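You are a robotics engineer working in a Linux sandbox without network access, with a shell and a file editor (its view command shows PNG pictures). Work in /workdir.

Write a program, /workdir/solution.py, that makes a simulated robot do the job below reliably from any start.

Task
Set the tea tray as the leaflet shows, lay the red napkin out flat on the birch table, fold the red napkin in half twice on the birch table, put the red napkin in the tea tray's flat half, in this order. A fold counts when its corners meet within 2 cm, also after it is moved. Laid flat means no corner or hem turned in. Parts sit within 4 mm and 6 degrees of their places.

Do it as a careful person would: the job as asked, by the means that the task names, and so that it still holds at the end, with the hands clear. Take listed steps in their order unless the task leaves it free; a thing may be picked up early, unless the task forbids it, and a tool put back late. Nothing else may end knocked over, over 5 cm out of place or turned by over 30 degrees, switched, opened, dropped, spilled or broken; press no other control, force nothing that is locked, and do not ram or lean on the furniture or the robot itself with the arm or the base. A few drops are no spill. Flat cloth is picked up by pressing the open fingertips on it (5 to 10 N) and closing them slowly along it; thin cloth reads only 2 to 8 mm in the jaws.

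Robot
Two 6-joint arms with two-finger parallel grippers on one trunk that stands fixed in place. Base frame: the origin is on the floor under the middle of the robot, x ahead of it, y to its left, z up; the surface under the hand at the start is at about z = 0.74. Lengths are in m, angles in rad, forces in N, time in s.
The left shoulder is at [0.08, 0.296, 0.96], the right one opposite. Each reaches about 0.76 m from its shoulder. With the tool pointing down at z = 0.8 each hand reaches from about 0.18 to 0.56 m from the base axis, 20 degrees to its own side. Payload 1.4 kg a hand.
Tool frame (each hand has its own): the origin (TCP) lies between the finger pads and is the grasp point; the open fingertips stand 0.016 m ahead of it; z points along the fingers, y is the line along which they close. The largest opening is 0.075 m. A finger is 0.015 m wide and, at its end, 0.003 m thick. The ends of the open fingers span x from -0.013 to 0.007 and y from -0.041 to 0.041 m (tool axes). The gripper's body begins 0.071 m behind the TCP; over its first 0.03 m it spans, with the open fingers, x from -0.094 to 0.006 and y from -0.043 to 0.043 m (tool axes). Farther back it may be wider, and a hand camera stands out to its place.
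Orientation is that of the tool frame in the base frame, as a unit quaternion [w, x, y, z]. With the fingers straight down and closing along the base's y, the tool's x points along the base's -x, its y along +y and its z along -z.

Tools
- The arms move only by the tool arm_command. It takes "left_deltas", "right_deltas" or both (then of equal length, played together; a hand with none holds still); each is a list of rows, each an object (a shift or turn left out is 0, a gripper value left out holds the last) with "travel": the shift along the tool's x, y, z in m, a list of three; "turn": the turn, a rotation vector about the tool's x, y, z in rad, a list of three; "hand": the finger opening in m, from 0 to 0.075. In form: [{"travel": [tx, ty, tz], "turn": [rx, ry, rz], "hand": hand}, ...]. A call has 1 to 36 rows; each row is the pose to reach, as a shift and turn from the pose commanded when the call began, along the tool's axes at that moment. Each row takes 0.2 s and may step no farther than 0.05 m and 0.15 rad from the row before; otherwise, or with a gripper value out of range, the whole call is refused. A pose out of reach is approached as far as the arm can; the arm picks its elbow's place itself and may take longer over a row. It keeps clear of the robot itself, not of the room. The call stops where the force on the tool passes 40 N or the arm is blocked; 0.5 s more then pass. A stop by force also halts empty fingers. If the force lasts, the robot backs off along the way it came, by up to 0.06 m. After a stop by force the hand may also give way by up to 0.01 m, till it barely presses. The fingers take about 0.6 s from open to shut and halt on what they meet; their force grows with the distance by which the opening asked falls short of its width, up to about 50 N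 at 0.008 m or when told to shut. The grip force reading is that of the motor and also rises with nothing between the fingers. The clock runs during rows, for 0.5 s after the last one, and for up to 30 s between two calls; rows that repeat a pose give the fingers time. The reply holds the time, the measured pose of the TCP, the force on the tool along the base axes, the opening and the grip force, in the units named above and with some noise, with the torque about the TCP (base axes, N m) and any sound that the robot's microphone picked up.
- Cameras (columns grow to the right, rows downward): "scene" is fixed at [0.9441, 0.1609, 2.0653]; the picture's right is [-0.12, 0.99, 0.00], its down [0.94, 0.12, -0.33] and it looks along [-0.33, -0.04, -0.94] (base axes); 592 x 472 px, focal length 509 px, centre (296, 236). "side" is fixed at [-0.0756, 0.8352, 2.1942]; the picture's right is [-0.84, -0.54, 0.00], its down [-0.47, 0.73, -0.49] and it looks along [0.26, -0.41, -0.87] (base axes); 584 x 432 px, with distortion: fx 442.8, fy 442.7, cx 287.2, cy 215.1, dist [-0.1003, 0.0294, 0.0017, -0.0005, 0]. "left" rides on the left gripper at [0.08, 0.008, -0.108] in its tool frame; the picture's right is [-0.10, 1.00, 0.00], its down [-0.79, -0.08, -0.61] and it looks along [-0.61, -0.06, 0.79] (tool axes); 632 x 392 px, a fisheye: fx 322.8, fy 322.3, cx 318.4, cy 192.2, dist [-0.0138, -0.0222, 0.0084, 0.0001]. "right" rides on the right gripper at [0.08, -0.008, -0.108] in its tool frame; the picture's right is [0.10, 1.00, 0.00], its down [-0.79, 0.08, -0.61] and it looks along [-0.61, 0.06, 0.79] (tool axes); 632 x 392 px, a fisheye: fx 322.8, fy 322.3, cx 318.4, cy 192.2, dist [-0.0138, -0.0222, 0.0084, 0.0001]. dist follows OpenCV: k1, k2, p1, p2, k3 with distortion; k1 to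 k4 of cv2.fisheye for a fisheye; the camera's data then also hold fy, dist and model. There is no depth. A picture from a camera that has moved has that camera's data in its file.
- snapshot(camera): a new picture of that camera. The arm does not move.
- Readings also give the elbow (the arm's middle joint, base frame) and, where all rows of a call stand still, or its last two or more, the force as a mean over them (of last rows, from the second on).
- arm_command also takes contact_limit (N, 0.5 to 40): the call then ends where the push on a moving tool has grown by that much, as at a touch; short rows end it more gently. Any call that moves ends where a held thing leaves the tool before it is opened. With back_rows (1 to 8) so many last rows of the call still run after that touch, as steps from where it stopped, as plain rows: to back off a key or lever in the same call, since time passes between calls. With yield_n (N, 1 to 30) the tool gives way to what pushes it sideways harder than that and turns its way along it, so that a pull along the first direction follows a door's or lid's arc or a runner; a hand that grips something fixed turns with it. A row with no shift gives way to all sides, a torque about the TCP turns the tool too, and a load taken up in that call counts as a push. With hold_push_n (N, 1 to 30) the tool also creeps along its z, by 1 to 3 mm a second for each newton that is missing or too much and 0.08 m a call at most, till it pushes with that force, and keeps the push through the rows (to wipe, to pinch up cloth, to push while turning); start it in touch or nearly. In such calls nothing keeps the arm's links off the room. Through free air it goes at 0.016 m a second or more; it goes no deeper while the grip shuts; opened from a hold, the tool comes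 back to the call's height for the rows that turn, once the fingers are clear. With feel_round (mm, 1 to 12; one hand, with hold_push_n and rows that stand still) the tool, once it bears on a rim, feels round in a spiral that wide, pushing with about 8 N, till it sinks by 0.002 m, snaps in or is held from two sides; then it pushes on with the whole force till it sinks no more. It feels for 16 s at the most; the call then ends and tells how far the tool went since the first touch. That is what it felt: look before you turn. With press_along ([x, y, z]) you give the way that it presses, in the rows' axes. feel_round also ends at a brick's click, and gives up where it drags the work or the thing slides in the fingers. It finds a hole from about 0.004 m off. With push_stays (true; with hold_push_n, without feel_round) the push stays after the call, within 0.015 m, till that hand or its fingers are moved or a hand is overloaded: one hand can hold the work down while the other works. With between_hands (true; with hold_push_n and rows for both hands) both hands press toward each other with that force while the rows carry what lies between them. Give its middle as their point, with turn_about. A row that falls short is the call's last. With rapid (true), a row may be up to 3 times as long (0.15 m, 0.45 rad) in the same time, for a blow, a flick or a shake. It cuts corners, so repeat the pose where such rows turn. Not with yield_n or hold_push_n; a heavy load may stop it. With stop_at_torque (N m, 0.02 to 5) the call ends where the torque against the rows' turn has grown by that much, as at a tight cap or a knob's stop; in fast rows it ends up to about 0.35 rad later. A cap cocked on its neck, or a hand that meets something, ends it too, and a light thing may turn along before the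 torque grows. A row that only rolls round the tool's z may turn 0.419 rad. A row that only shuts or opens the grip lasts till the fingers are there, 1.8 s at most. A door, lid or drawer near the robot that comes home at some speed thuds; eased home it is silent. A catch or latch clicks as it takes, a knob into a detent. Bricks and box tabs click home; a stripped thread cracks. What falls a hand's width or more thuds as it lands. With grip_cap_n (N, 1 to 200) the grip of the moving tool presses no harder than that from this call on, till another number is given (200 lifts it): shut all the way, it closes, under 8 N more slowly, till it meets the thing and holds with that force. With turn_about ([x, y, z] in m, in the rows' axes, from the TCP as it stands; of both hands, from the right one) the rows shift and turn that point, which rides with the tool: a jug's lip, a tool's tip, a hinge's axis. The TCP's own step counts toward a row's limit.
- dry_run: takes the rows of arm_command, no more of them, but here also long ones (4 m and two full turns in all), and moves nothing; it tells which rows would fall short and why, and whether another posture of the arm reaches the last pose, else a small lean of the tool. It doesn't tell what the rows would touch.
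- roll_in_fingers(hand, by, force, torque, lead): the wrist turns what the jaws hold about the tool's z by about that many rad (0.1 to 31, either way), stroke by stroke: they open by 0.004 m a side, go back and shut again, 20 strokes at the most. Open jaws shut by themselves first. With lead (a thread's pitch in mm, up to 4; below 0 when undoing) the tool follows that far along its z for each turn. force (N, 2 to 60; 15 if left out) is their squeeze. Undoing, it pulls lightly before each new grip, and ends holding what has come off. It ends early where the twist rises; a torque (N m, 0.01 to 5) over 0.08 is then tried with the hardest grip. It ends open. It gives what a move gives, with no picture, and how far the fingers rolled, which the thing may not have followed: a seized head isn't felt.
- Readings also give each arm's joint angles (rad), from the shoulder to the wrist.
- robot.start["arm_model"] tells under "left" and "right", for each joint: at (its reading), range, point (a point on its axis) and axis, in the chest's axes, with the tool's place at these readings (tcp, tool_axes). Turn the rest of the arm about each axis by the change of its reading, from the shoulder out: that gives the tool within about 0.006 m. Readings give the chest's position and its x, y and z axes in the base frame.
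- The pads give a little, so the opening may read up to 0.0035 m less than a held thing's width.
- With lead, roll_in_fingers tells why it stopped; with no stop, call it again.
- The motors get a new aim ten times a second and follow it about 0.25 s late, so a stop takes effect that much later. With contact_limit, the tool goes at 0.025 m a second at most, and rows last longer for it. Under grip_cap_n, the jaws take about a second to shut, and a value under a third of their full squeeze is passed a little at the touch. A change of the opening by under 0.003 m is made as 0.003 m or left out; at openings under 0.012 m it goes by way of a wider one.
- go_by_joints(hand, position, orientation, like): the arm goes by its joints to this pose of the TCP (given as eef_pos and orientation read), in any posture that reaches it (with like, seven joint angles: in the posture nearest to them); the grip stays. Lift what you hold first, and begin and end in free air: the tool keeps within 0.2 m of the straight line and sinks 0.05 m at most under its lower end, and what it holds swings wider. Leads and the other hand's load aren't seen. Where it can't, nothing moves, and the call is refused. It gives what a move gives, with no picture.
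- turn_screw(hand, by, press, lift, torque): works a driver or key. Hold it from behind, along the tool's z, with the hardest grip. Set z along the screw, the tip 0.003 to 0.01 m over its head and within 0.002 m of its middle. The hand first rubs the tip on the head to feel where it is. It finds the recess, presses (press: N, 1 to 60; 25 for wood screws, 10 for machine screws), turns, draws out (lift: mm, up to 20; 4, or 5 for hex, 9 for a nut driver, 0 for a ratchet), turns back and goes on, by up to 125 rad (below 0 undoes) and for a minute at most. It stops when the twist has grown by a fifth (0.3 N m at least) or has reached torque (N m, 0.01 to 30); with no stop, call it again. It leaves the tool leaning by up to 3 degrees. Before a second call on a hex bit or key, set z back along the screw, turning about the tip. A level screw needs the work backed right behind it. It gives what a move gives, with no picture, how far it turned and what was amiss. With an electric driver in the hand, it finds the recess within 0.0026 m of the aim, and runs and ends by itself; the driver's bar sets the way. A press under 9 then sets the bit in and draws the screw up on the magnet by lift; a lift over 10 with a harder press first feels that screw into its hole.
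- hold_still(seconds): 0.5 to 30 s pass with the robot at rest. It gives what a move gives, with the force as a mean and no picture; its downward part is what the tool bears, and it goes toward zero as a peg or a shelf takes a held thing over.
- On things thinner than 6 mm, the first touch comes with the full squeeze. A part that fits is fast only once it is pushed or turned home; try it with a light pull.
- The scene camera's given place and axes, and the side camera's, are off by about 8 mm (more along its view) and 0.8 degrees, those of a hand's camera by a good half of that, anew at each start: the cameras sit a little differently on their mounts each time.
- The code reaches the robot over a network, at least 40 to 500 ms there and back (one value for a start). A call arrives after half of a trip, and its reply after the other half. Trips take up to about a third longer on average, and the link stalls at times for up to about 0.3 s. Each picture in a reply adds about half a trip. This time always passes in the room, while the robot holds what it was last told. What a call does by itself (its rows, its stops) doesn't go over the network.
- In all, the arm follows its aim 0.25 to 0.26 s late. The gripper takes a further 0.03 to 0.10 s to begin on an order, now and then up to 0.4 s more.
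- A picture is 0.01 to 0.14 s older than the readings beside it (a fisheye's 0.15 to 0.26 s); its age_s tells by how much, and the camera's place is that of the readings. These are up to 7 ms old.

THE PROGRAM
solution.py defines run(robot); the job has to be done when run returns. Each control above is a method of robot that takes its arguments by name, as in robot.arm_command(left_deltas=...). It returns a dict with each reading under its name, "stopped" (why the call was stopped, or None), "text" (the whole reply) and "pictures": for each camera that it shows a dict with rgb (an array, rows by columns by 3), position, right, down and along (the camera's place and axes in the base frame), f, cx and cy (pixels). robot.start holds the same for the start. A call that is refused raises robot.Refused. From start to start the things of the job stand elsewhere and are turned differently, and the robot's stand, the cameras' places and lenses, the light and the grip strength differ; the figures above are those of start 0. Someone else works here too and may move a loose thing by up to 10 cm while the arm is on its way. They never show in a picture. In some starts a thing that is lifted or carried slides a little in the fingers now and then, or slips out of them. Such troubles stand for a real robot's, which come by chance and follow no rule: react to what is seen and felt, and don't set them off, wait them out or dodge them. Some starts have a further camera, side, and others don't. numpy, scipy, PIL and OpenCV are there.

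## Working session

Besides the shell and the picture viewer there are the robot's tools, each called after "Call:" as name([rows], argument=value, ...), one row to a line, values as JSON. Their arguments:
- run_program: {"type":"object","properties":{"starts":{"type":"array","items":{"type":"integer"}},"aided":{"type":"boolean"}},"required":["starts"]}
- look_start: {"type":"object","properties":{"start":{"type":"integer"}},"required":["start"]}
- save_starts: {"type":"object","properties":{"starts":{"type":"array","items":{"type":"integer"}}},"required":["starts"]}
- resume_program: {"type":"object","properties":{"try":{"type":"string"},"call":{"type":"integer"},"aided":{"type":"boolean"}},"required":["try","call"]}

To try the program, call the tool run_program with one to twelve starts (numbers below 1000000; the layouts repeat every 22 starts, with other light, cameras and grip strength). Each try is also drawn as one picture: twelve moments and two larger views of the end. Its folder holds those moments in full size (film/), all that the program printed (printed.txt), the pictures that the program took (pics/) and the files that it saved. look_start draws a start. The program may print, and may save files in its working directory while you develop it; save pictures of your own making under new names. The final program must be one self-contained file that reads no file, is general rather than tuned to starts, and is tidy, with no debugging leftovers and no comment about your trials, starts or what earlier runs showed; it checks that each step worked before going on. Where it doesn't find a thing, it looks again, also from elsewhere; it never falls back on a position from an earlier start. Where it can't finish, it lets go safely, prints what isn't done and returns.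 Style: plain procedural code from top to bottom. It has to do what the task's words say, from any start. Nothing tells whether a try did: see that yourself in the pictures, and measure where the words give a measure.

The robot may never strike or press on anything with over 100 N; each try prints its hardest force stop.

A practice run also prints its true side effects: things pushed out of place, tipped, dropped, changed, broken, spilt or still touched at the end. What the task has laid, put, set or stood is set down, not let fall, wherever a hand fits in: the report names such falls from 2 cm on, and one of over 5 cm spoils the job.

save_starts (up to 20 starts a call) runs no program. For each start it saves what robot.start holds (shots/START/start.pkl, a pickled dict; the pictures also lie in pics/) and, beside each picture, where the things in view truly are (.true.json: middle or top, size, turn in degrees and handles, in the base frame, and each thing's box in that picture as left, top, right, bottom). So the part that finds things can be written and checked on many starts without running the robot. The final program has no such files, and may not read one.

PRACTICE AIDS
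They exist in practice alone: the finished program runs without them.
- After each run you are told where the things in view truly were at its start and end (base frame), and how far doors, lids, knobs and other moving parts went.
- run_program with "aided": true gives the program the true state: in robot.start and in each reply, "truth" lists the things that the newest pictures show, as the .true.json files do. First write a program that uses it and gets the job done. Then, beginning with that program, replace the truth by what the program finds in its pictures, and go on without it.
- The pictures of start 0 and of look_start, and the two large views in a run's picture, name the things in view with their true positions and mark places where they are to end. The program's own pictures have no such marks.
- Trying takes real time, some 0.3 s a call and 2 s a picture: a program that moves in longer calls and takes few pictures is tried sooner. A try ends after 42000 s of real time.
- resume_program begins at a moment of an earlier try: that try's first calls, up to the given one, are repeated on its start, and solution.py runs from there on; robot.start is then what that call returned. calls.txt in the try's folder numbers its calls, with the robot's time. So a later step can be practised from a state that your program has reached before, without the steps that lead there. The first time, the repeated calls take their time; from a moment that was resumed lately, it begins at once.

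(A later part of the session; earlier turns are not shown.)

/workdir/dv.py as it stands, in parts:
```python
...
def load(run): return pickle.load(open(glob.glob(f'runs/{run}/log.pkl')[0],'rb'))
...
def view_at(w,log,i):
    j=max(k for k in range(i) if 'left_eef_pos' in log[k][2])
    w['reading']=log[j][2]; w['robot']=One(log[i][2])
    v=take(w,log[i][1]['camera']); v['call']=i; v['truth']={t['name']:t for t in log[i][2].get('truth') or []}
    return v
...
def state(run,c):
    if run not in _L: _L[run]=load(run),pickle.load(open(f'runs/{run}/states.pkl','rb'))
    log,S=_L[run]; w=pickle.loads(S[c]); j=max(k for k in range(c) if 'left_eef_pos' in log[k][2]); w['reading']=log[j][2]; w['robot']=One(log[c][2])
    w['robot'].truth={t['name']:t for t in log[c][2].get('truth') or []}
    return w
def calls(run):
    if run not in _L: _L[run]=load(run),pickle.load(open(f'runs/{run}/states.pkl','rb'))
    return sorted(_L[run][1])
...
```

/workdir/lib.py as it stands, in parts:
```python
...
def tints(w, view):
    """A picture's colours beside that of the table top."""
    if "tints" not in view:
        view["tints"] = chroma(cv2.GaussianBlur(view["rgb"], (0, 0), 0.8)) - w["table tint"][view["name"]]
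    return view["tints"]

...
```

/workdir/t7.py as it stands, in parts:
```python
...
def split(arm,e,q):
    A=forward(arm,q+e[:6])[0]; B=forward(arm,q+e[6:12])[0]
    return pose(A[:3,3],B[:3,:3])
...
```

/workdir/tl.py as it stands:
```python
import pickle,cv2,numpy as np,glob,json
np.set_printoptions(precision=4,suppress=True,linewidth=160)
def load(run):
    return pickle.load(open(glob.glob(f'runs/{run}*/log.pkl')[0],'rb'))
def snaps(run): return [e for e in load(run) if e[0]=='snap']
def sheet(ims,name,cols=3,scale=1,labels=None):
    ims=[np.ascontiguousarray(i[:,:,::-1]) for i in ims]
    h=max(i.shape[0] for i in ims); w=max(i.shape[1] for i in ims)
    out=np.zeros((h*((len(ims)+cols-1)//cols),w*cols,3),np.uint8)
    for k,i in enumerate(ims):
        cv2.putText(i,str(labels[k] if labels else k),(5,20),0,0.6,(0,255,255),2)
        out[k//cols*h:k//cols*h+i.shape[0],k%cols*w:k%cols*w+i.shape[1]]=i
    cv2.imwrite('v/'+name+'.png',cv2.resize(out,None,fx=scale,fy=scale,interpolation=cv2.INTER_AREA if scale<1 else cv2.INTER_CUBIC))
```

```bash
cd /workdir && cat src/b_vision.py | sed -n 1,272p
```

```text
# ---------------------------------------------------------------- cameras

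def stated_pose(picture):
    axes = np.transpose([picture["right"], picture["down"], picture["along"]])
    return pose(picture["position"], Rotation.from_matrix(axes).as_matrix())


def take(w, name):
    """A new picture, with its lens and what is needed to work out where it was taken from."""
    picture = w["robot"].snapshot(camera=name)["pictures"][name]
    view = {"name": name, "rgb": picture["rgb"].astype(np.float32), "stated": stated_pose(picture),
            "focal": np.array([picture["f"], picture.get("fy", picture["f"])]),
            "centre": np.array([picture["cx"], picture["cy"]]) - 0.5,
            "dist": picture.get("dist"), "fisheye": picture.get("model") == "fisheye", "blurred": {},
            "joints": {hand: joints_now(w, hand) for hand in HANDS},
            "openings": {hand: opening(w, hand) for hand in HANDS}}
    view["pose"] = camera_pose(w, view, w["errors"][name])
    view["free"] = free_area(w, view)
    return view


def camera_pose(w, view, errors):
    name = view["name"]
    if name in HANDS:
        return correction(w["arms"][name], errors, view["joints"][name]) @ view["stated"] @ small_motion(errors[15:])
    return view["stated"] @ small_motion(errors)


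def lens(view, local):
    """Pixels of points that are given in the camera's own axes."""
    x, y, z = local[..., 0], local[..., 1], local[..., 2]
    k = view["dist"]
    if view["fisheye"]:
        radius = np.hypot(x, y) + 1e-12
        angle = np.arctan2(radius, z)
        a2 = np.minimum(angle * angle, 2.2)
        scale = angle * (1 + a2 * (k[0] + a2 * (k[1] + a2 * (k[2] + a2 * k[3])))) / radius
        x, y = x * scale, y * scale
    else:
        x, y = x / np.maximum(z, 0.01), y / np.maximum(z, 0.01)
        if k is not None:
            r2 = np.minimum(x * x + y * y, 1.5)
            scale = 1 + r2 * (k[0] + r2 * (k[1] + r2 * k[4]))
            x, y = (x * scale + 2 * k[2] * x * y + k[3] * (r2 + 2 * x * x),
                    y * scale + 2 * k[3] * x * y + k[2] * (r2 + 2 * y * y))
    return np.stack([x, y], -1) * view["focal"] + view["centre"]


def project(view, points, camera=None):
    return lens(view, apply(inverse(view["pose"] if camera is None else camera), points))


def sample(image, pixels):
    """Image values at any array of pixels; zero outside the picture."""
    shape = pixels.shape[:-1]
    flat = np.clip(pixels.reshape(-1, 2), -9, 9999).astype(np.float32)
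    grid = np.vstack([flat, np.zeros((1000 - len(flat) % 1000, 2), np.float32)]).reshape(-1, 1000, 2)
    values = cv2.remap(image, grid, None, cv2.INTER_LINEAR)
    return values.reshape((-1,) + image.shape[2:])[:len(flat)].reshape(shape + image.shape[2:])


def box_corners(xs, ys, zs):
    return np.array([(x, y, z) for x in xs for y in ys for z in zs], float)


def hand_solids(width):
    """Convex pieces of the gripper in the tool frame: two fingers, the body, the camera on its stalk."""
    fingers = [np.vstack([box_corners((-0.006, 0.007), (inner, inner + side * 0.003), (TIP,)),
                          box_corners((-0.032, 0.007), (inner, inner + side * 0.009), (-0.02,)),
                          box_corners((-0.088, 0.007), (inner, inner + side * 0.027), (-0.062,))])
               for side, inner in ((-1, -width / 2), (1, width / 2))]
    pieces = [finger[part] for finger in fingers for part in (slice(0, 8), slice(4, 12))]
    return pieces + [box_corners((-0.094, 0.008), (-0.05, 0.05), (-0.062, -0.1))]


def paint_out(mask, view, camera, points):
    """Clear from a mask the picture of a convex solid."""
    shares = np.linspace(0, 1, 6)[:, None, None, None]
    local = apply(inverse(camera), (points[:, None] * shares + points[None] * (1 - shares)).reshape(-1, 3))
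    local = local[local[:, 2] > 0.005]
    if len(local):
        cv2.fillConvexPoly(mask, cv2.convexHull(np.clip(lens(view, local), -3000, 3000).astype(np.int32)), 0)


def free_area(w, view, fingers=True):
    """1 where the picture shows the room, 0 where the robot or the lens's rim is in the way."""
    mask = np.ones(view["rgb"].shape[:2], np.uint8)
    if view["fisheye"]:
        rows, columns = np.indices(mask.shape)
        mask[np.hypot(columns - view["centre"][0], rows - view["centre"][1]) > view["focal"][0]] = 0
    for hand in HANDS:
        tip, places = forward(w["arms"][hand], view["joints"][hand] + w["errors"][hand][:6])
        if hand == view["name"]:
            for solid in hand_solids(view["openings"][hand])[0 if fingers else -1:]:
                paint_out(mask, view, w["mounts"][hand] @ small_motion(w["errors"][hand][15:]), solid)
            continue
        stalk = box_corners((0.0, 0.105), (-0.022, 0.022), (-0.1, -0.135))
        for solid in hand_solids(view["openings"][hand]) + [stalk]:
            paint_out(mask, view, view["pose"], apply(tip, solid))
        ball = 0.05 * unit(box_corners((-1, 0, 1), (-1, 0, 1), (-1, 0, 1)))[::2]
        chain = np.vstack([places[1:], apply(tip, (-0.044, 0, -0.1))])
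        for a, b in zip(chain, chain[1:]):
            paint_out(mask, view, view["pose"], np.vstack([a + ball, b + ball]))
    margin = 9 if view["name"] in HANDS else 5
    return cv2.erode(mask, np.ones((margin, margin), np.uint8), borderValue=0).astype(np.float32)


# ---------------------------------------------------------------- fitting outlines to pictures
# An outline is an array with one row per point: place (3), direction of the edge (3), outward
# direction (3), and the colour step that is expected on going outward (3; zeros for any step).

GAMMA = 2.2                                # a lens blurs light, so edges are placed in light, not in pixel values
ANY = (0, 0, 0)
BRIGHTER = np.array([0.5, 0.5, 0.0])


def outline_of(points, along, outward, step):
    return np.hstack([np.broadcast_to(np.asarray(a, float), np.shape(points)) for a in (points, along, outward, step)])


def edge(a, b, outward, step, count=24):
    return outline_of(np.linspace(a, b, count), unit(np.subtract(b, a)), outward, step)


def spokes(count):
    angles = np.arange(count) * 2 * np.pi / count
    return np.stack([np.cos(angles), np.sin(angles), 0 * angles], 1)


def ring(centre, radius, step, count=40):
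    outward = spokes(count)
    return outline_of(centre + radius * outward, outward[:, [1, 0, 2]] * (-1, 1, 0), outward, step)


def placed(matrix, outline):
    turn = matrix[:3, :3].T
    return np.hstack([apply(matrix, outline[:, :3]), outline[:, 3:6] @ turn, outline[:, 6:9] @ turn, outline[:, 9:]])


def in_picture(view, camera, outline):
    """Pixels of an outline, and its outward normals in the picture."""
    points = outline[:, :3]
    pixels, ahead, outside = project(view, [points, points + 1e-4 * outline[:, 3:6], points + 1e-4 * outline[:, 6:9]],
                                     camera)
    normals = unit((ahead - pixels)[:, ::-1] * (1, -1))
    return pixels, normals * np.where(np.sum((outside - pixels) * normals, 1) < 0, -1, 1)[:, None]


def hidden(points, eye, drums):
    """Which points are hidden from the eye by drums, each given as (pose, radius, foot, top)."""
    covered = np.zeros(len(points), bool)
    for frame, radius, foot, top in drums:
        start = apply(inverse(frame), points)
        ray = apply(inverse(frame), eye) - start + 1e-9
        square, dot = np.sum(ray[:, :2] ** 2, 1), np.sum(start[:, :2] * ray[:, :2], 1)
        root = np.sqrt(np.maximum(dot ** 2 - square * (np.sum(start[:, :2] ** 2, 1) - (radius - 0.0002) ** 2), 0))
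        levels = np.sort((np.array([[foot + 0.0002], [top - 0.0002]]) - start[:, 2]) / ray[:, 2], 0)
        covered |= (np.maximum(np.maximum((-dot - root) / square, levels[0]), 0)
                    < np.minimum(np.minimum((-dot + root) / square, levels[1]), 1))
    return covered


def step_strength(steps, expected):
    """How well colour steps (points, ..., 3) agree with the steps expected at those points."""
    expected = expected.reshape((len(expected),) + (1,) * (steps.ndim - 2) + (3,))
    return np.where(expected.any(-1), np.sum(steps * expected, -1), np.linalg.norm(steps, axis=-1) / 1.7)


def find_edges(image, pixels, normals, expected, reach):
    """Offsets along the normals to the best edges within `reach` pixels, and the edges' strengths."""
    offsets = np.arange(-reach - 1.5, reach + 1.51, 0.5)
    line = pixels[:, None] + offsets[None, :, None] * normals[:, None]
    sideways = (normals[:, ::-1] * (1, -1))[:, None]
    light = (sample(image, np.array([line - sideways, line, line + sideways])) ** GAMMA).mean(0) + 100
    profile = light * light.mean(1, keepdims=True) ** (1 / GAMMA - 1) / GAMMA
    strength, offsets = step_strength(profile[:, 4:] - profile[:, :-4], expected), offsets[3:-3]
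    before, here, after = strength[:, :-2], strength[:, 1:-1], strength[:, 2:]
    merit = np.where((here >= before) & (here > after), np.sqrt(np.maximum(here, 0)), 0)
    best = np.arange(len(pixels)), np.argmax(merit * np.exp(-0.5 * (offsets / (0.8 * reach)) ** 2), 1)
    bend = np.minimum(before[best] - 2 * here[best] + after[best], -1e-6)
    fine = np.clip(0.25 * (before[best] - after[best]) / bend, -0.25, 0.25)
    return offsets[best[1]] + fine, merit[best] ** 2


def fit(x, sigma, models, reaches, expected=None):
    """Adjust parameters x until outlines lie on the edges in their pictures.

    Each model is (view, indices of the parameters it uses, function of x that gives the camera's pose, the
    outline and the drums that may hide it). Returns x, its covariance, and for each model which points
    were looked for and which of them were found.
    """
    expected = x if expected is None else expected
    for reach in reaches:
        systems = []
        for view, used, model in models:
            camera, outline, drums = model(x)
            pixels, normals = in_picture(view, camera, outline)
            seen = ~hidden(outline[:, :3], camera[:3, 3], drums) & (sample(view["free"], pixels) > 0.99)
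            offsets, strengths = find_edges(view["rgb"], pixels, normals, outline[:, 9:], reach)
            slopes = np.zeros((len(pixels), len(x)))
            for index in used:
                camera, outline, _ = model(x + 1e-6 * (np.arange(len(x)) == index))
                slopes[:, index] = np.sum((project(view, outline[:, :3], camera) - pixels) * normals, 1) / 1e-6
            systems.append((slopes, offsets, seen * np.clip((strengths - 3) / 12, 0, 1), seen))
        slopes, offsets, weights, _ = (np.concatenate(part) for part in zip(*systems))
        change = np.zeros(len(x))
        for spread in (0.7, 0.45, 0.3, 0.2, 0.2):
            trust = weights / (1 + ((offsets - slopes @ change) / (spread * reach)) ** 2) ** 2
            normal = slopes.T @ (slopes * trust[:, None]) + np.diag(sigma ** -2.0)
            change = np.linalg.solve(normal, slopes.T @ (offsets * trust) + (expected - x) / sigma ** 2)
        x = x + change
    found = [(seen, (weights > 0.25) & (np.abs(offsets - slopes @ change) < 0.9))
             for slopes, offsets, weights, seen in systems]
    return x, np.linalg.inv(normal), found


def agreement(found):
    """The share of the points looked for that were found, and their number."""
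    hits = sum(int(good.sum()) for _, good in found)
    return hits / max(1, sum(int(seen.sum()) for seen, _ in found)), hits


def match_scores(view, outline, candidates, blur, camera=None):
    """How well an outline fits at each set of candidate points (candidates, points, 3)."""
    camera = view["pose"] if camera is None else camera
    if blur not in view["blurred"]:
        view["blurred"][blur] = np.log(cv2.GaussianBlur(view["rgb"], (0, 0), blur) + 20)
    normals = 1.3 * blur * in_picture(view, camera, outline)[1]
    pixels = project(view, candidates, camera)
    steps = sample(view["blurred"][blur], pixels + normals) - sample(view["blurred"][blur], pixels - normals)
    strength = np.clip(step_strength(steps.swapaxes(0, 1), outline[:, 9:]).T, -0.1, 0.25)
    free = cv2.erode(view["free"], np.ones((int(2 * blur) + 1,) * 2, np.uint8), borderValue=0)
    return np.sum(strength * sample(free, pixels), 1)


def edge_maps(view, reach):
    """For twelve directions: how near each pixel is to an edge that faces that way (1: on it, 0: out of reach)."""
    if "edges" not in view:
        image = cv2.GaussianBlur(16 * np.sqrt(view["rgb"] + 4), (0, 0), 1.3)
        slopes = np.array([cv2.Sobel(image, -1, 1, 0), cv2.Sobel(image, -1, 0, 1)])
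        dx, dy = np.take_along_axis(slopes, np.hypot(*slopes).argmax(-1)[None, :, :, None], -1)[..., 0]
        edges, facing = cv2.Canny(np.int16(dx), np.int16(dy), 9, 18, L2gradient=True) > 0, np.arctan2(dy, dx)
        view["edges"] = np.array([cv2.distanceTransform(np.uint8(~edges | (np.abs(np.sin(facing - angle)) > 0.28)), cv2.DIST_L2, 3)
                                  for angle in np.arange(12) * np.pi / 12])
    return np.maximum(1 - view["edges"] / reach, 0) * view["free"]


def grid(*ranges):
    """All combinations of values from -limit to limit, for ranges given as (limit, step)."""
    axes = [np.arange(-round(limit / step), round(limit / step) + 1) * step for limit, step in ranges]
    return np.stack(np.meshgrid(*axes, indexing="ij"), -1).reshape(-1, len(ranges))


def top_view(view, image, xs, ys, height=0.0):
    """An image of a view redrawn on a level plane; rows run along xs and columns along ys."""
    x, y = np.meshgrid(xs, ys, indexing="ij")
    return sample(image, project(view, np.stack([x, y, np.full_like(x, TABLE_Z + height)], -1)))



def chroma(rgb):
    """Redness and blueness, whatever the brightness."""
    logs = np.log(rgb + 10)
    return logs[..., [0, 2]] - logs[..., 1:2]


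def tints(w, view):
    """A picture's colours beside that of the table top."""
    if "tints" not in view:
        view["tints"] = chroma(cv2.GaussianBlur(view["rgb"], (0, 0), 0.8)) - w["table tint"][view["name"]]
    return view["tints"]
```

```bash
cd /workdir && cat src/c_room.py; cat dv.py; cat src_dev.py; cat exp/p3.py
```

```text
# ---------------------------------------------------------------- table, drying board and tray

TABLE = np.array([0.4, 0.6])             # half sizes
BOARD = np.array([0.039, 0.2495])
TRAY = np.array([0.1094, 0.1854])
BOARD_TOP = 0.008
TRAY_FLOOR, TRAY_INSERT, TRAY_RIM = 0.005, 0.0143, 0.021
TRAY_INSIDE = np.array([0.104, 0.1798])
INSERT_EDGE = 0.0266                       # the flat half lies to the right of this line
RECESSES = {"mint tea tin": (0.0525, 0.1408, 0.0254), "sugar pot": (0.0524, 0.0613, 0.0224),
            "tea cup": (-0.0521, 0.1048, 0.0294)}
FURNITURE = ("table", "board", "tray")


def box_outline(half, height, eye, step, counts, inset):
    """The silhouette of a flat box: its foot on the sides that face the eye, its top on the others."""
    edges = []
    for axis in (0, 1):
        for side in (-1, 1):
            outward, along = side * np.eye(3)[axis], np.eye(3)[1 - axis] * (half[1 - axis] - inset)
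            middle = outward * half[axis] + UP * (0 if side * eye[axis] > half[axis] else height)
            edges.append(edge(middle - along, middle + along, outward, step, counts[axis]))
    return np.vstack(edges)


def furniture_outline(name, eye):
    """The outline of the table, board or tray in its own frame, for an eye given in that frame."""
    if name == "table":
        return box_outline(TABLE, 0, eye, -BRIGHTER, (50, 30), 0.02)
    if name == "board":
        return box_outline(BOARD, BOARD_TOP, eye, (0.3, 0.0, -1.0), (36, 8), 0.008)
    edges = [ring((x, y, TRAY_INSERT), radius, BRIGHTER) for x, y, radius in RECESSES.values()]
    edges.append(edge((-0.09, INSERT_EDGE, TRAY_INSERT), (0.09, INSERT_EDGE, TRAY_INSERT), (0, 1, 0), BRIGHTER))
    for side in (-1, 1):
        x, z = side * TRAY_INSIDE[0], TRAY_RIM if side * eye[0] > TRAY_INSIDE[0] else TRAY_INSERT
        edges.append(edge((x, 0.035, z), (x, 0.165, z), (-side, 0, 0), BRIGHTER, 16))
    y, z = TRAY_INSIDE[1], TRAY_RIM if eye[1] > TRAY_INSIDE[1] else TRAY_INSERT
    edges.append(edge((-0.09, y, z), (0.09, y, z), (0, -1, 0), BRIGHTER, 16))
    return np.vstack(edges + [box_outline(TRAY, TRAY_RIM, eye, BRIGHTER, (24, 14), 0.015)])


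def room_outline(places, camera, names=FURNITURE):
    frames = {name: on_table(places[name]) for name in names}
    return np.vstack([placed(frame, furniture_outline(name, apply(inverse(frame), camera[:3, 3])))
                      for name, frame in frames.items()])


def search_furniture(view, name, around, ranges, blur):
    """The best place (x, y, yaw) of the table, board or tray in a picture, among those round a given one."""
    best = (-np.inf, None)
    shifts = grid(*ranges[:2])
    for (yaw,) in grid(ranges[2]):
        place = np.add(around, (0, 0, yaw))
        outline = room_outline({name: place}, view["pose"], [name])[::2]
        scores = match_scores(view, outline, outline[:, :3] + np.c_[shifts, 0 * shifts[:, 0]][:, None], blur)
        if scores.max() > best[0]:
            best = (scores.max(), place + np.r_[shifts[scores.argmax()], 0])
    return best[1]


def fit_furniture(view, name, place):
    """Refine the place of the table, board or tray in one picture; also tells how well it fits."""
    def model(x):
        return view["pose"], room_outline({name: x}, view["pose"], [name]), []

    place, _, found = fit(place, np.array([0.02, 0.02, 0.1]), [(view, range(3), model)], (5, 4, 3, 2, 2))
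    return place, agreement(found)[0]


def find_furniture(w, view, name):
    """Look for the table, board or tray anywhere before the robot."""
    if name == "table":
        around, ranges = (0.65, 0.0, 0), ((0.3, 0.012), (0.4, 0.012), (9 * DEG, 1.5 * DEG))
    else:
        around = w["places"]["table"] + (-0.15, 0, 0)
        ranges = ((0.24, 0.008), (0.4, 0.008), (36 * DEG if name == "tray" else 12 * DEG, 3 * DEG))
        x, y = TABLE - 0.012
        inside = project(view, apply(on_table(w["places"]["table"]), [(-x, -y, 0), (x, -y, 0), (x, y, 0), (-x, y, 0)]))
        view = dict(view, free=view["free"] * cv2.fillConvexPoly(0 * view["free"], np.int32(np.round(inside)), 1))
    place = search_furniture(view, name, around, ranges, 2.0)
    place = search_furniture(view, name, place, ((0.012, 0.003), (0.012, 0.003), (3 * DEG, DEG)), 1.0)
    return fit_furniture(view, name, place)


# ---------------------------------------------------------------- calibration

def finger_outline(width):
    """The fingertips as their own camera sees them, in the tool frame."""
    back = np.linspace(0.05, 1, 14)
    z, edges = TIP - 0.036 * back, []
    for side in (-1, 1):
        outer = np.c_[0.007 + 0 * z, side * (width / 2 + 0.0014 + 0.0046 * back + 0.0027 * back ** 2), z]
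        inner = np.c_[-0.0056 - 0.0262 * back, side * width / 2 + 0 * z, z]
        end = np.array([0.0047, side * (width / 2 + 0.001), TIP])
        edges += [outline_of(outer, unit(np.gradient(outer, axis=0)), (0, side, 0), BRIGHTER),
                  outline_of(inner, unit(np.gradient(inner, axis=0)), (0, -side, 0), BRIGHTER),
                  edge(end - (0, 0.0004, 0), end + (0, 0.0004, 0), (0.8, 0, 0.6), BRIGHTER, 4)]
    return np.vstack(edges)


def finger_view(w, hand, views):
    """The mean of a hand's pictures, in which only its fingers stay sharp; sets the camera's seat by them."""
    view = dict(views[0], rgb=np.mean([v["rgb"] for v in views], 0), free=np.ones_like(views[0]["free"]), blurred={})
    outline, mount = finger_outline(view["openings"][hand]), w["mounts"][hand]
    shifts = grid((0.012, 0.001), (0.012, 0.001), (0.018, 0.002))
    scores = match_scores(view, outline, outline[:, :3] - (shifts @ mount[:3, :3].T)[:, None], 1.5, mount)
    w["errors"][hand][15:] = np.r_[shifts[scores.argmax()], 0, 0, 0]
    return view


def rough_turn(w, view):
    """The turn of a hand camera about its own place that best lays the room's outline on the picture."""
    camera = view["pose"]
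    for limit, step, blur in ((9 * DEG, 1.5 * DEG, 5.0), (1.5 * DEG, 0.5 * DEG, 2.0)):
        outline = room_outline(w["places"], camera)[::2]
        turns = Rotation.from_rotvec(grid((limit, step), (limit, step), (limit, step))).as_matrix()
        candidates = (outline[:, :3] - camera[:3, 3]) @ turns + camera[:3, 3]
        best = turns[match_scores(view, outline, candidates, blur, camera).argmax()]
        camera = pose(camera[:3, 3], best @ camera[:3, :3])
    return camera


def adjust(w, views, fingers, reaches):
    """Fit the arms' and cameras' errors and the furniture's places to all pictures at once."""
    blocks = {name: (w["places"][name], w["places"][name], np.array([0.05, 0.05, 0.1])) for name in FURNITURE}
    for name, errors in w["errors"].items():
        sigma = ARM_SIGMA if name in HANDS else np.r_[0.008, 0.008, 0.016, [0.014] * 3]
        blocks[name] = (errors, 0 * errors, sigma)
    ends = np.cumsum([len(block[0]) for block in blocks.values()])
    where = {name: np.arange(end - len(blocks[name][0]), end) for name, end in zip(blocks, ends)}

    def room_model(view):
        def model(x):
            camera = camera_pose(w, view, x[where[view["name"]]])
            return camera, room_outline({name: x[where[name]] for name in FURNITURE}, camera), []
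        return view, np.r_[np.arange(9), where[view["name"]]], model

    def finger_model(view):
        hand = view["name"]
        outline = np.tile(finger_outline(view["openings"][hand]), (3, 1))
        return view, where[hand][15:], lambda x: (w["mounts"][hand] @ small_motion(x[where[hand][15:]]), outline, [])

    x, expected, sigma = (np.concatenate(part) for part in zip(*blocks.values()))
    models = [room_model(view) for view in views] + [finger_model(view) for view in fingers]
    x, _, found = fit(x, sigma, models, reaches, expected)
    w["places"].update({name: x[where[name]] for name in FURNITURE})
    w["errors"].update({name: x[where[name]] for name in w["errors"]})
    for view in views:
        view["pose"] = camera_pose(w, view, w["errors"][view["name"]])
        view["free"] = free_area(w, view)
    return found


def first_errors(w, hand, views):
    """Start an arm's errors from the camera poses that its pictures suggest one by one."""
    seen = []
    for view in views:
        view["free"] = free_area(w, view)
        start = rough_turn(w, view)

        def model(x):
            return start @ small_motion(x), room_outline(w["places"], start), []

        x, covariance, found = fit(np.zeros(6), np.r_[[0.02] * 3, [0.05] * 3], [(view, range(6), model)],
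                                   (12, 9, 7, 5, 4, 3, 2))
        if agreement(found)[0] > 0.45:
            seen.append((view, start @ small_motion(x), np.sqrt(np.diag(covariance)) + np.r_[[0.005] * 3, [0.01] * 3]))
    free = np.arange(15)

    def misfit(x):
        errors = np.r_[x, w["errors"][hand][15:]]
        gaps = [(inverse(camera) @ camera_pose(w, view, errors), sigma) for view, camera, sigma in seen]
        return np.concatenate([x / ARM_SIGMA[free]] + [np.r_[gap[:3, 3], rotvec(gap[:3, :3])] / s for gap, s in gaps])

    w["errors"][hand][free] = least_squares(misfit, np.zeros(15), x_scale=ARM_SIGMA[free], loss="soft_l1").x


def table_tint(w, views):
    """The colour that one camera gives the table top."""
    spots = grid((0.36, 0.02), (0.56, 0.02), (0, 1))
    spots = apply(on_table(w["places"]["table"]), spots[spots[:, 0] < 0])
    seen = [(view, project(view, spots)) for view in views]
    colours = [sample(view["rgb"], pixels)[sample(view["free"], pixels) > 0.99] for view, pixels in seen]
    return np.median(chroma(np.vstack(colours)), 0).astype(np.float32)


def reachable_look(w, hand, position, azimuth, lean):
    """A pose to look from: the one asked for, leaned farther out and drawn in as the arm needs."""
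    position = np.array(position, float)
    for _ in range(12):
        for extra in (0, 5 * DEG, 10 * DEG, 15 * DEG):
            target = pose(position, tool(azimuth, lean + extra))
            if joint_room(w, hand, target) > 0.08:
                return target
        position[:2] -= 0.02 * unit(position[:2] - w["arms"][hand]["base"][:2])
    return target


def park(w, hands=HANDS):
    """Take hands up and out to their own sides."""
    rests = {hand: pose((0.22, side * 0.46, 1.0), tool(side * 45 * DEG, 0)) for hand, side in zip(HANDS, (1, -1))}
    return go_high(w, {hand: rests[hand] for hand in hands}, OPEN, 0.92)


def calibration_poses(w):
    board, tray, table = (w["places"][name] for name in ("board", "tray", "table"))
    near, right = table[0] - TABLE[0], table[1] - TABLE[1]
    looks = {"left": [(board[0] - 0.065, board[1] + 0.17, 0.96, 15, -10), (board[0] - 0.065, board[1], 0.97, 0, -10),
                      (board[0] - 0.065, board[1] - 0.19, 0.96, -15, -10), (near + 0.15, board[1] - 0.25, 0.92, -60, 15),
                      (tray[0] - 0.08, tray[1] - 0.06, 0.9, 30, 10), (tray[0] - 0.02, tray[1] + 0.12, 0.88, 15, 30),
                      (tray[0] - 0.08, tray[1] + 0.22, 0.92, -35, 10)],
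             "right": [(near + 0.1, board[1] - 0.35, 0.95, 60, 0), (near + 0.2, board[1] - 0.36, 0.89, 70, 25),
                       (near + 0.1, board[1] - 0.42, 0.92, 15, -10), (near + 0.04, right + 0.16, 0.95, -40, -15),
                       (near + 0.2, right + 0.25, 0.9, 80, 15), (near + 0.03, right + 0.25, 0.98, 30, -10)]}
    return {hand: [reachable_look(w, hand, look[:3], look[3] * DEG, look[4] * DEG) for look in looks[hand]]
            for hand in HANDS}


def calibrate(w):
    """Find the furniture, and learn from it how the cameras and the arms differ from their readings."""
    park(w)
    for _ in range(3):
        fixed = [take(w, name) for name in w["fixed"]]
        w["places"] = {}
        for name in FURNITURE:
            w["places"][name], share = find_furniture(w, fixed[0], name)
            print(name, w["places"][name], share)  #DBG
        views, fingers = {}, []
        for hand, targets in calibration_poses(w).items():
            views[hand] = []
            for target in targets:
                move(w, hand, target, grip=OPEN, rest=2)
                views[hand].append(take(w, hand))
            park(w, [hand])
            fingers.append(finger_view(w, hand, views[hand]))
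            first_errors(w, hand, views[hand])
        everything = fixed[:1] + views["left"] + views["right"]
        for view in everything:
            view["pose"] = camera_pose(w, view, w["errors"][view["name"]])
        found = adjust(w, everything, fingers, (12, 9, 7, 5, 4, 3, 2, 2))
        shares = [agreement([one])[0] for one in found]
        print("calibration", np.round(shares, 2), w["places"], w["errors"])  #DBG
        if np.mean(shares) > 0.6 and min(shares[-2:]) > 0.5:
            views[fixed[0]["name"]] = fixed[:1]
            w["table tint"] = {name: table_tint(w, views[name]) for name in views}
            return views["left"][:3] + fixed[:1]
    raise RuntimeError("the table, the drying board and the tray could not be made out")

import pickle,cv2,numpy as np,glob,json
from lib import *
from tl import sheet
np.set_printoptions(precision=4,suppress=True,linewidth=170)
def load(run): return pickle.load(open(glob.glob(f'runs/{run}/log.pkl')[0],'rb'))
def world(run,tag):
    return pickle.load(open(f'runs/{run}/w_{tag}.pkl','rb'))
class One:
    def __init__(s,r): s.r=r; s.log=[]
    def snapshot(s,camera): return s.r
def view_at(w,log,i):
    j=max(k for k in range(i) if 'left_eef_pos' in log[k][2])
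    w['reading']=log[j][2]; w['robot']=One(log[i][2])
    v=take(w,log[i][1]['camera']); v['call']=i; v['truth']={t['name']:t for t in log[i][2].get('truth') or []}
    return v
def views(w,log,names=None):
    return [view_at(w,log,i) for i,e in enumerate(log) if e[0]=='snapshot' and (names is None or e[1]['camera'] in names)]
def draw(view,outline,good=None,scale=2,camera=None,im=None,color=None):
    if im is None: im=cv2.resize(np.clip(view['rgb'],0,255).astype(np.uint8),None,fx=scale,fy=scale,interpolation=cv2.INTER_CUBIC)
    px=project(view,outline[:,:3],camera)
    for k,p in enumerate(px):
        if abs(p).max()<3000:
            c=color or ((0,255,0) if good is None or good[k] else (255,0,255))
            cv2.circle(im,tuple(np.round(((p+.5)*scale-.5)*16).astype(int)),16,c,-1,cv2.LINE_AA,4)
    return im
def alltruth(log):
    T={}
    for e in log:
        for t in e[2].get('truth') or []: T.setdefault(t['name'],t)
    return T
import io,contextlib
def quiet(f,*a,**k):
    o=io.StringIO()
    with contextlib.redirect_stdout(o): r=f(*a,**k)
    return r,o.getvalue()
_L={}
def state(run,c):
    if run not in _L: _L[run]=load(run),pickle.load(open(f'runs/{run}/states.pkl','rb'))
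    log,S=_L[run]; w=pickle.loads(S[c]); j=max(k for k in range(c) if 'left_eef_pos' in log[k][2]); w['reading']=log[j][2]; w['robot']=One(log[c][2])
    w['robot'].truth={t['name']:t for t in log[c][2].get('truth') or []}
    return w
def calls(run):
    if run not in _L: _L[run]=load(run),pickle.load(open(f'runs/{run}/states.pkl','rb'))
    return sorted(_L[run][1])
def overlay(w,v,name,frame=None,size=200,scale=2):
    f=w['parts'][name] if frame is None else frame
    o=part_outline(name,f,v['pose'][:3,3]); o=o[~hidden(o[:,:3],v['pose'][:3,3],drums_of({name:f}))]
    vv=dict(v,rgb=255*(v['rgb']/255)**.7); im=draw(vv,o,scale=scale,color=(255,0,255))
    c=project(v,apply(f,UP*height(name)/2))
    return cv2.getRectSubPix(im,(int(size*scale),int(size*scale)),tuple(float(a) for a in c*scale))

# ---- dev wrapper
import pickle, sys, os, traceback, time
np.set_printoptions(precision=4,suppress=True,linewidth=170)
class Logged:
    def __init__(s,robot): s.r=robot; s.start=robot.start; s.Refused=robot.Refused; s.log=[('start',{},dict(robot.start))]; s.truth={}; s.states={}; s.note(robot.start); s.t=0
    def note(s,r):
        for t in r.get('truth') or []: s.truth[t['name']]=t
        s.t=r.get('t',getattr(s,'t',0))
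    def __getattr__(s,name):
        def call(**kw):
            r=getattr(s.r,name)(**kw); s.log.append((name,kw,r)); s.note(r)
            x=[l[:230] for l in r['text'].split('\n') if not l.startswith(('left_','right_','chest','t:','left joints allow','right joints allow','taken','stops so far','head pan'))]
            if x: print('  !!',len(s.log)-1,r.get('t'),x[0][:32]+' (contact)' if 'changed by as much as was asked' in x[0] else x)
            return r
        return call
def checkpoint(w,tag):
    pickle.dump({k:v for k,v in w.items() if k!='robot'},open(f'w_{tag}.pkl','wb')); print('CHECKPOINT',tag,'call',len(w['robot'].log)-1,'t',w['robot'].t)
def remember(w):
    if hasattr(w['robot'],'states'): w['robot'].states[len(w['robot'].log)]=pickle.dumps({k:v for k,v in w.items() if k not in('robot','reading')})
def restore(robot,path):
    w=pickle.load(open(path,'rb')); w['robot']=robot; return w
def truth(w,name):
    t=getattr(w['robot'],'truth',{}).get(name)
    return t and ((t['centre'],t['tilt']) if name in PARTS else t)
def tcorners(w):
    T=w['robot'].truth; tb=T['birch table']['top']
    return apply(on_table(w['places']['table'])@inverse(on_table(np.r_[tb[:2],0])),T['red napkin']['own_corners'])
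def shot(w,tag,cams=('scene',)):
    remember(w)
    for c in cams: take(w,c)
    t=w['robot'].truth.get('red napkin')
    if not t: print('SHOT',len(w['robot'].log)-len(cams),tag,'t',round(w['robot'].t)); return
    c=np.array(t['own_corners']); I=lambda x: np.round(np.array(x)*1000).astype(int).tolist()
    print('SHOT',len(w['robot'].log)-len(cams),tag,'t',round(w['robot'].t),'open',t['lies_open'],'top',I(t['top_z']-.74),'sides',I(np.linalg.norm(c-np.roll(c,-1,0),axis=1)),'diag',I(np.linalg.norm(c[:2]-c[2:],axis=1)),'z',I(c[:,2]-.74),'w',I([opening(w,'left')*10,opening(w,'right')*10]))
def describe(routes):
    return {h[0]:[tuple(int(x) for x in np.round([(bearing(r[i][:2,1])-np.pi/2)/DEG,np.arccos(-r[i][2,2])/DEG])) for i in (0,-1)] for h,r in routes.items()}
def resumed(robot,path):
    w=restore(robot,path); w['reading']=robot.hold_still(seconds=.5); settle(w); return w
def run_number(): return int(os.getcwd().split('/')[-1].split('_')[0])
def start_number(): return int(os.getcwd().split('start')[-1].split('_')[0])
def gaps(w):
    if 'red napkin' not in w['robot'].truth: return ''
    c=tcorners(w); return ' '.join(f'{i}{j}:{int(np.linalg.norm(c[i]-c[j])*1000)}' for i in range(4) for j in range(i))
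def tell(w,tag,o):
    c=four_corners(o); shot(w,tag,w['fixed'][:1]); print(tag.upper(),gaps(w),np.round(np.linalg.norm(sides_of(c),axis=1)*1000),round(np.abs(beyond(c,o)).max()*1000),round(area_of(o)/SIDE**2,3)); checkpoint(w,tag+'_%d'%(len(w['robot'].log)-1))
_run=run
def run(robot):
    out=sys.stdout; sys.stdout=open('dbg.txt','w',buffering=1); robot=Logged(robot)
    try: _run(robot)
    except Exception: traceback.print_exc(file=sys.stdout); print('CRASH',traceback.format_exc()[-300:],file=out)
    finally:
        for e in robot.log:
            for p in (e[2].get('pictures') or {}).values():
                if isinstance(p.get('rgb'),np.ndarray): p['jpg']=None
        pickle.dump(robot.log,open('log.pkl','wb')); pickle.dump(robot.states,open('states.pkl','wb')); sys.stdout=out
def begin(robot):
    w=make_world(robot); views=calibrate(w)
    for n in PARTS:
        t=robot.truth.get(n)
        if t: w['parts'][n]=pose(np.array(t['centre'])-UP*height(n)/2+np.r_[w['places']['table'][:2]-robot.truth['birch table']['top'][:2],0])
    return w
_see=see_napkin
def see_napkin(w):
    if w['robot'].t>1900: raise RuntimeError('time is up')
    return _see(w)
def run(robot):
    global DRAG
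    n=start_number(); DRAG=(.012,.026)[n%2]; print('RESULT variant',DRAG)
    w=begin(robot)
    try:
        fold_twice(w)
        if w['robot'].t<1000:
            DRAG=(.026,.012)[n%2]; print('RESULT variant',DRAG,'forced reset')
            open_again(w,*see_folded(w))
            fold_twice(w)
        put_in_tray(w)
    except RuntimeError as e: print('RESULT stopped',e); empty_hands(w)
```

```bash
cd /workdir && grep -n -B3 -A1 "cloth shift" runs/115_start309/dbg.txt | head -40; grep -n "cloth shift\|fresh" runs/115_start308/dbg.txt | tail -30; cat t65.py; cat t80.py
```

```text
10-FLAT [] 0.342 [159. 174. 235. 194.] [ 6. 17.  9.  8.] 36 far flat False
11-  slide 0.62 {'r': [(60, 0), (60, 0)]} {'r': [[0.06, -0.36], [0.08, -0.15]]}
12-  look 39 [ 0.    0.    0.62 16.  ] [ 1.2 -0.2 -0.7 -0.5  0.6 -0.2  0.   0.   0.   0.   0. ]
13:  cloth shift right [-0. -0.] 0.61
14-SHOT 42 flat t 81 open 0.36 top 49 sides [97, 155, 219, 113] diag [246, 93] z [21, 1, 21, 1] w [750, 750]
--
16-FLAT ['spread'] 0.342 [160. 173. 234. 194.] [ 5. 18.  8.  8.] 36 far flat False
17-  slide 0.1 {'l': [(-45, 48), (-45, 48)], 'r': [(30, 0), (30, 0)]} {'l': [[0.12, -0.38], [0.03, -0.24], [0.12, -0.24]], 'r': [[0.13, -0.49], [0.03, -0.41], [0.12, -0.41]]}
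18-  look 47 [ 0.    0.    0.98 55.  ] [ 0.4  2.1  0.7 -5.8 -0.6 -5.3  0.   0.   0.   0.   0. ]
19:  cloth shift left [ 2. -0.] 0.91
20-  look 48 [ 1.    2.    0.93 38.  ] [ 2.8  0.6  0.7 -3.5  2.5  4.2  0.  -0.  -0.   0.   0. ]
21:  cloth shift right [-24.  24.] 0.35
22-SHOT 52 flat t 105 open 0.36 top 49 sides [97, 155, 219, 113] diag [246, 93] z [21, 1, 21, 1] w [750, 750]
--
27-  hem 0.06 [[0.04, -0.46], [0.22, -0.54]] -inf None
28-  hem 0.03 [[0.22, -0.33], [0.04, -0.35]] -inf None
29-  look 56 [ 0.    0.    0.93 41.  ] [ 1.3  2.   0.7 -4.8  4.1 -2.9  0.   0.   0.   0.   0. ]
30:  cloth shift left [-0. -0.] 0.95
31-  look 57 [  0.99 164.     0.71  24.  ] [ 1.5  1.5  2.3 -1.3 -1.   4.7 -0.2  0.1 -0.8  0.   0. ]
32:  cloth shift right [-50. -12.] 0.64
33-SHOT 60 flat t 122 open 0.36 top 49 sides [97, 155, 219, 113] diag [246, 93] z [21, 1, 21, 1] w [750, 750]
--
35-FLAT ['miss'] 0.342 [160. 173. 234. 194.] [ 6. 18.  8.  8.] 36 far flat False
36-  slide 0.62 {'r': [(60, 0), (60, 0)]} {'r': [[0.06, -0.36], [0.08, -0.15]]}
37-  look 64 [ 0.    0.    0.58 15.  ] [ 1.4 -0.3 -0.8 -0.1  0.9 -0.3  0.   0.   0.   0.   0. ]
38:  cloth shift right [ 2. -2.] 0.6
39-SHOT 67 flat t 134 open 0.36 top 49 sides [97, 155, 219, 113] diag [246, 93] z [21, 1, 21, 1] w [750, 750]
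--
41-FLAT ['spread'] 0.342 [160. 173. 234. 194.] [ 6. 18.  8.  8.] 36 far flat False
42-  slide 0.1 {'l': [(-45, 48), (-45, 48)], 'r': [(30, 0), (30, 0)]} {'l': [[0.12, -0.38], [0.03, -0.24], [0.12, -0.24]], 'r': [[0.13, -0.49], [0.03, -0.41], [0.12, -0.41]]}
43-  look 72 [ 0.    0.    0.98 54.  ] [ 0.3  2.4  0.9 -5.  -2.1 -5.8  0.   0.   0.   0.   0. ]
44:  cloth shift left [ 2. -0.] 0.91
45-  look 73 [ 0.    0.    0.78 31.  ] [ 2.8  0.1  0.7 -1.6  1.   4.8  0.   0.   0.   0.   0. ]
46:  cloth shift right [-28.  26.] 0.35
47-SHOT 77 flat t 158 open 0.36 top 49 sides [97, 155, 219, 113] diag [246, 93] z [21, 1, 21, 1] w [750, 745]
--
52-  hem 0.05 [[0.04, -0.46], [0.22, -0.54]] -inf None
53-  hem 0.02 [[0.22, -0.33], [0.03, -0.35]] -inf None
54-  look 81 [ 0.    0.    0.95 42.  ] [ 2.1  1.5  1.1 -4.2  5.5 -3.3  0.   0.   0.   0.   0. ]
55:  cloth shift left [-0. -0.] 0.95
135:  cloth shift left [-2. -4.] 0.97
141:  cloth shift left [-2. -0.] 0.94
143:  cloth shift right [ 2. -6.] 0.96
152:  cloth shift left [-0. -0.] 0.95
154:  cloth shift right [ 2. -4.] 0.92
170:  cloth shift right [-0. -0.] 0.97
179:  cloth shift right [-0. -2.] 0.99
181:  cloth shift left [-0. -0.] 0.97
196:  cloth shift right [-0. -2.] 0.97
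202:  cloth shift right [-0. -0.] 0.92
208:  cloth shift left [-0. -2.] 0.95
210:  cloth shift right [-0. -0.] 0.97
216:  cloth shift right [-0. -0.] 0.99
225:  cloth shift right [ 2. -4.] 0.98
227:  cloth shift left [-0.  2.] 0.98
243:  cloth shift right [-0. -4.] 0.99
252:  cloth shift right [-2.  2.] 0.93
254:  cloth shift left [-0.  2.] 0.99
270:  cloth shift right [ 6. -8.] 0.9
276:  cloth shift right [ 2. -0.] 0.94
282:  cloth shift left [ -2. -10.] 0.89
284:  cloth shift right [-0. -2.] 0.97
292:  cloth shift right [-0. -4.] 0.83
294:  cloth shift left [-0. -0.] 0.89
309:  cloth shift right [ 6. -0.] 0.84
315:  cloth shift right [ 2. -0.] 0.95
321:  cloth shift left [-0. -0.] 0.89
323:  cloth shift right [ 2. -2.] 0.95
329:  cloth shift right [ 2. -2.] 0.93
335:  cloth shift right [4. 2.] 0.93
# t65.py RUN_startK[:n],.. tag : the hand pictures (hang, laid) before the n-th SHOT tag, and the top view
from dv import *
import sys,dv
exec(open('t55.py').read().split('for d in')[0].split('ims=[];L=[]')[1])
ims=[];L=[]
for spec in sys.argv[1].split(','):
    run,n=(spec.split(':')+['0'])[:2]; log=load(run)
    shots=[(int(l.split()[1]),l.split()[2]) for l in open(f'runs/{run}/dbg.txt') if l.startswith('SHOT')]
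    k=[i for i,s in enumerate(shots) if s[1]==sys.argv[2]][int(n)]
    for c,tag in shots[k-int(sys.argv[3]):k+1]:
        w=state(run,c)
        while c<len(log) and log[c][0]=='snapshot':
            v=view_at(w,log,c); c+=1
            if v['name'] in HANDS: im=cv2.resize(np.uint8(255*(v['rgb'][:,120:512]/255)**.75),(362,362),interpolation=cv2.INTER_AREA)
            else: im=top(w,v,v['truth'],-.03)
            ims.append(im); L.append(f'{run[9:]} {tag} {v["name"]}')
            if v['name'] not in HANDS: break
    dv._L.clear()
sheet(ims,'a',int(sys.argv[4]),float(sys.argv[5]),L)
# t80.py RUN,.. cols scale: close top views after fold 2 and in the tray
from dv import *
import sys,dv
ims=[];L=[]
for d in sum([sorted(glob.glob(f'runs/{r}*')) for r in sys.argv[1].split(',')],[]):
    run=d[5:]; log=load(run); S=[(int(l.split()[1]),l.split()[2]) for l in open(d+'/dbg.txt') if l.startswith('SHOT') and 'sides' in l]
    for tag in (sys.argv[4].split(',') if len(sys.argv)>4 else ('fold2','tray')):
        cs=[c for c,t in S if t==tag]
        if not cs: continue
        c=cs[-1]; w=state(run,c); v=view_at(w,log,c); T=v['truth']; tb=w['places']['table']
        if v['name'] in HANDS: continue
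        p=apply(on_table(tb)@inverse(on_table(np.r_[T['birch table']['top'][:2],0])),T['red napkin']['own_corners'])
        m=napkin_outline(w,red_map(w,v)).mean(0); res=.001; xs=m[0]+np.arange(.125,-.125,-res); ys=m[1]+np.arange(.125,-.125,-res)
        im=np.clip(top_view(v,v['rgb'],xs,ys,.004),0,255); im=np.uint8(255*(im/255)**.8).copy()
        for i,q in enumerate(p): cv2.circle(im,(int((ys[0]-q[1])/res),int((xs[0]-q[0])/res)),2,[(0,0,255),(255,255,0),(0,255,255),(0,255,0)][i],-1)
        ims.append(im); L.append(f'{run[9:]} {tag} {cdist(p,p).max()*1000:.0f}')
    dv._L.clear()
sheet(ims,'a',int(sys.argv[2]),float(sys.argv[3]),L)
```

```bash
cd /workdir && grep -n -A8 "FOLD1" runs/115_start308/dbg.txt | head -30; cat > t91.py <<'E'
# t91.py RUN_startK:call,.. : hand picture, its red mask, tint numbers
from dv import *
import sys
ims=[];L=[]
for spec in sys.argv[1].split(','):
    run,c=spec.split(':'); c=int(c); log=load(run)
    k=[x for x in calls(run) if x<=c]; k=k[-1] if k else calls(run)[0]
    w=state(run,k); v=view_at(w,log,c); t=tints(w,v)
    m=(t[...,0]>.27)&(t[...,1]>-.08)
    im=np.uint8(np.clip(v['rgb'],0,255)); ims.append(im); L.append(spec)
    im2=im.copy(); im2[m]=(0,255,0); im2[v['free']<.5]//=3; ims.append(im2); L.append(str(w['table tint'][v['name']]))
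    print(spec,v['name'],{k:np.round(x,2) for k,x in w['table tint'].items()})
    mm=t[...,0]>.15
    print(np.percentile(t[mm],[5,25,50,75,95],axis=0).T)
sheet(ims,'a',2,float(sys.argv[2]),L)
E
python t91.py 115_start309:39,115_start309:48 0.8
```

```text
73:FOLD1 10:306 20:312 21:10 30:7 31:306 32:311 [154. 310. 154. 319.] 3 0.504
74-CHECKPOINT fold1_187 call 187 t 357.4
75-  fold -0.56 {'l': [(-42, 48), (-90, 49)], 'r': [(-42, 20), (-90, 15)]}
76-  fresh red 0.0
77-  look 193 [  0.     0.     0.66 134.  ] [ 1.2 -2.3  6.8  2.7 -4.   1.4  0.   0.   0.   0.   0. ]
78-  cloth shift left [ 2. -0.] 0.68
79-SHOT 197 fold2 t 382 open 0.52 top 12 sides [307, 11, 312, 7] diag [312, 307] z [3, 10, 1, 1] w [749, 749]
80-FOLD2 10:306 20:312 21:10 30:7 31:306 32:311 [154. 310. 155. 319.] 3 0.504
81-CHECKPOINT fold2_197 call 197 t 381.8
115_start309:39 right {'left': array([ 0.14, -0.23], dtype=float32), 'right': array([ 0.  , -0.02], dtype=float32), 'scene': array([ 0.16, -0.23], dtype=float32)}
[[ 0.1629  0.1972  0.5353  0.759   0.8268]
 [-0.2648 -0.2315 -0.1082 -0.0696 -0.0255]]
115_start309:48 right {'left': array([ 0.14, -0.23], dtype=float32), 'right': array([ 0.  , -0.02], dtype=float32), 'scene': array([ 0.16, -0.23], dtype=float32)}
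[[ 0.1655  0.2021  0.5583  0.7591  0.8203]
 [-0.3407 -0.2482 -0.1171 -0.0749 -0.0302]]
```

View /workdir/v/a.png

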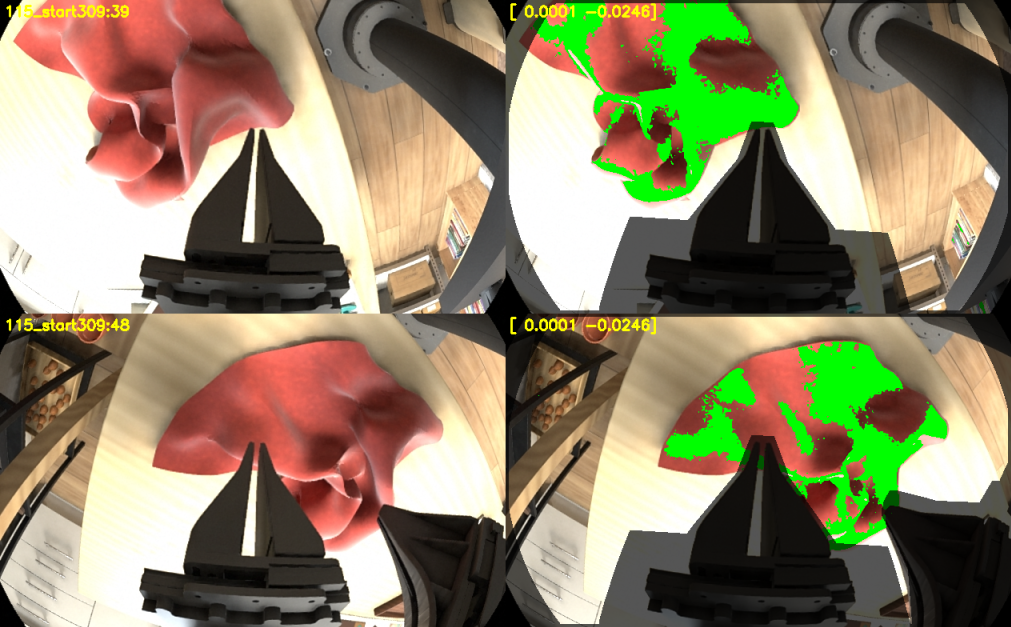

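```bash
cd /workdir && python t91.py 115_start308:193 0.8; grep -n "tints(" src/*.py
```

```text
115_start308:193 left {'left': array([ 0.13, -0.24], dtype=float32), 'right': array([ 0.19, -0.28], dtype=float32), 'scene': array([ 0.12, -0.24], dtype=float32)}
[[0.1896 0.2446 0.2877 0.3572 0.4375]
 [0.1265 0.1624 0.1802 0.195  0.2213]]
src/b_vision.py:268:def tints(w, view):
src/d_parts.py:92:    gaps = (sample(tints(w, view), pixels) - tint[:2]) / tint[2:]
src/e_cloth.py:16:    tint = top_view(view, tints(w, view), *map_axes(w), level)
```

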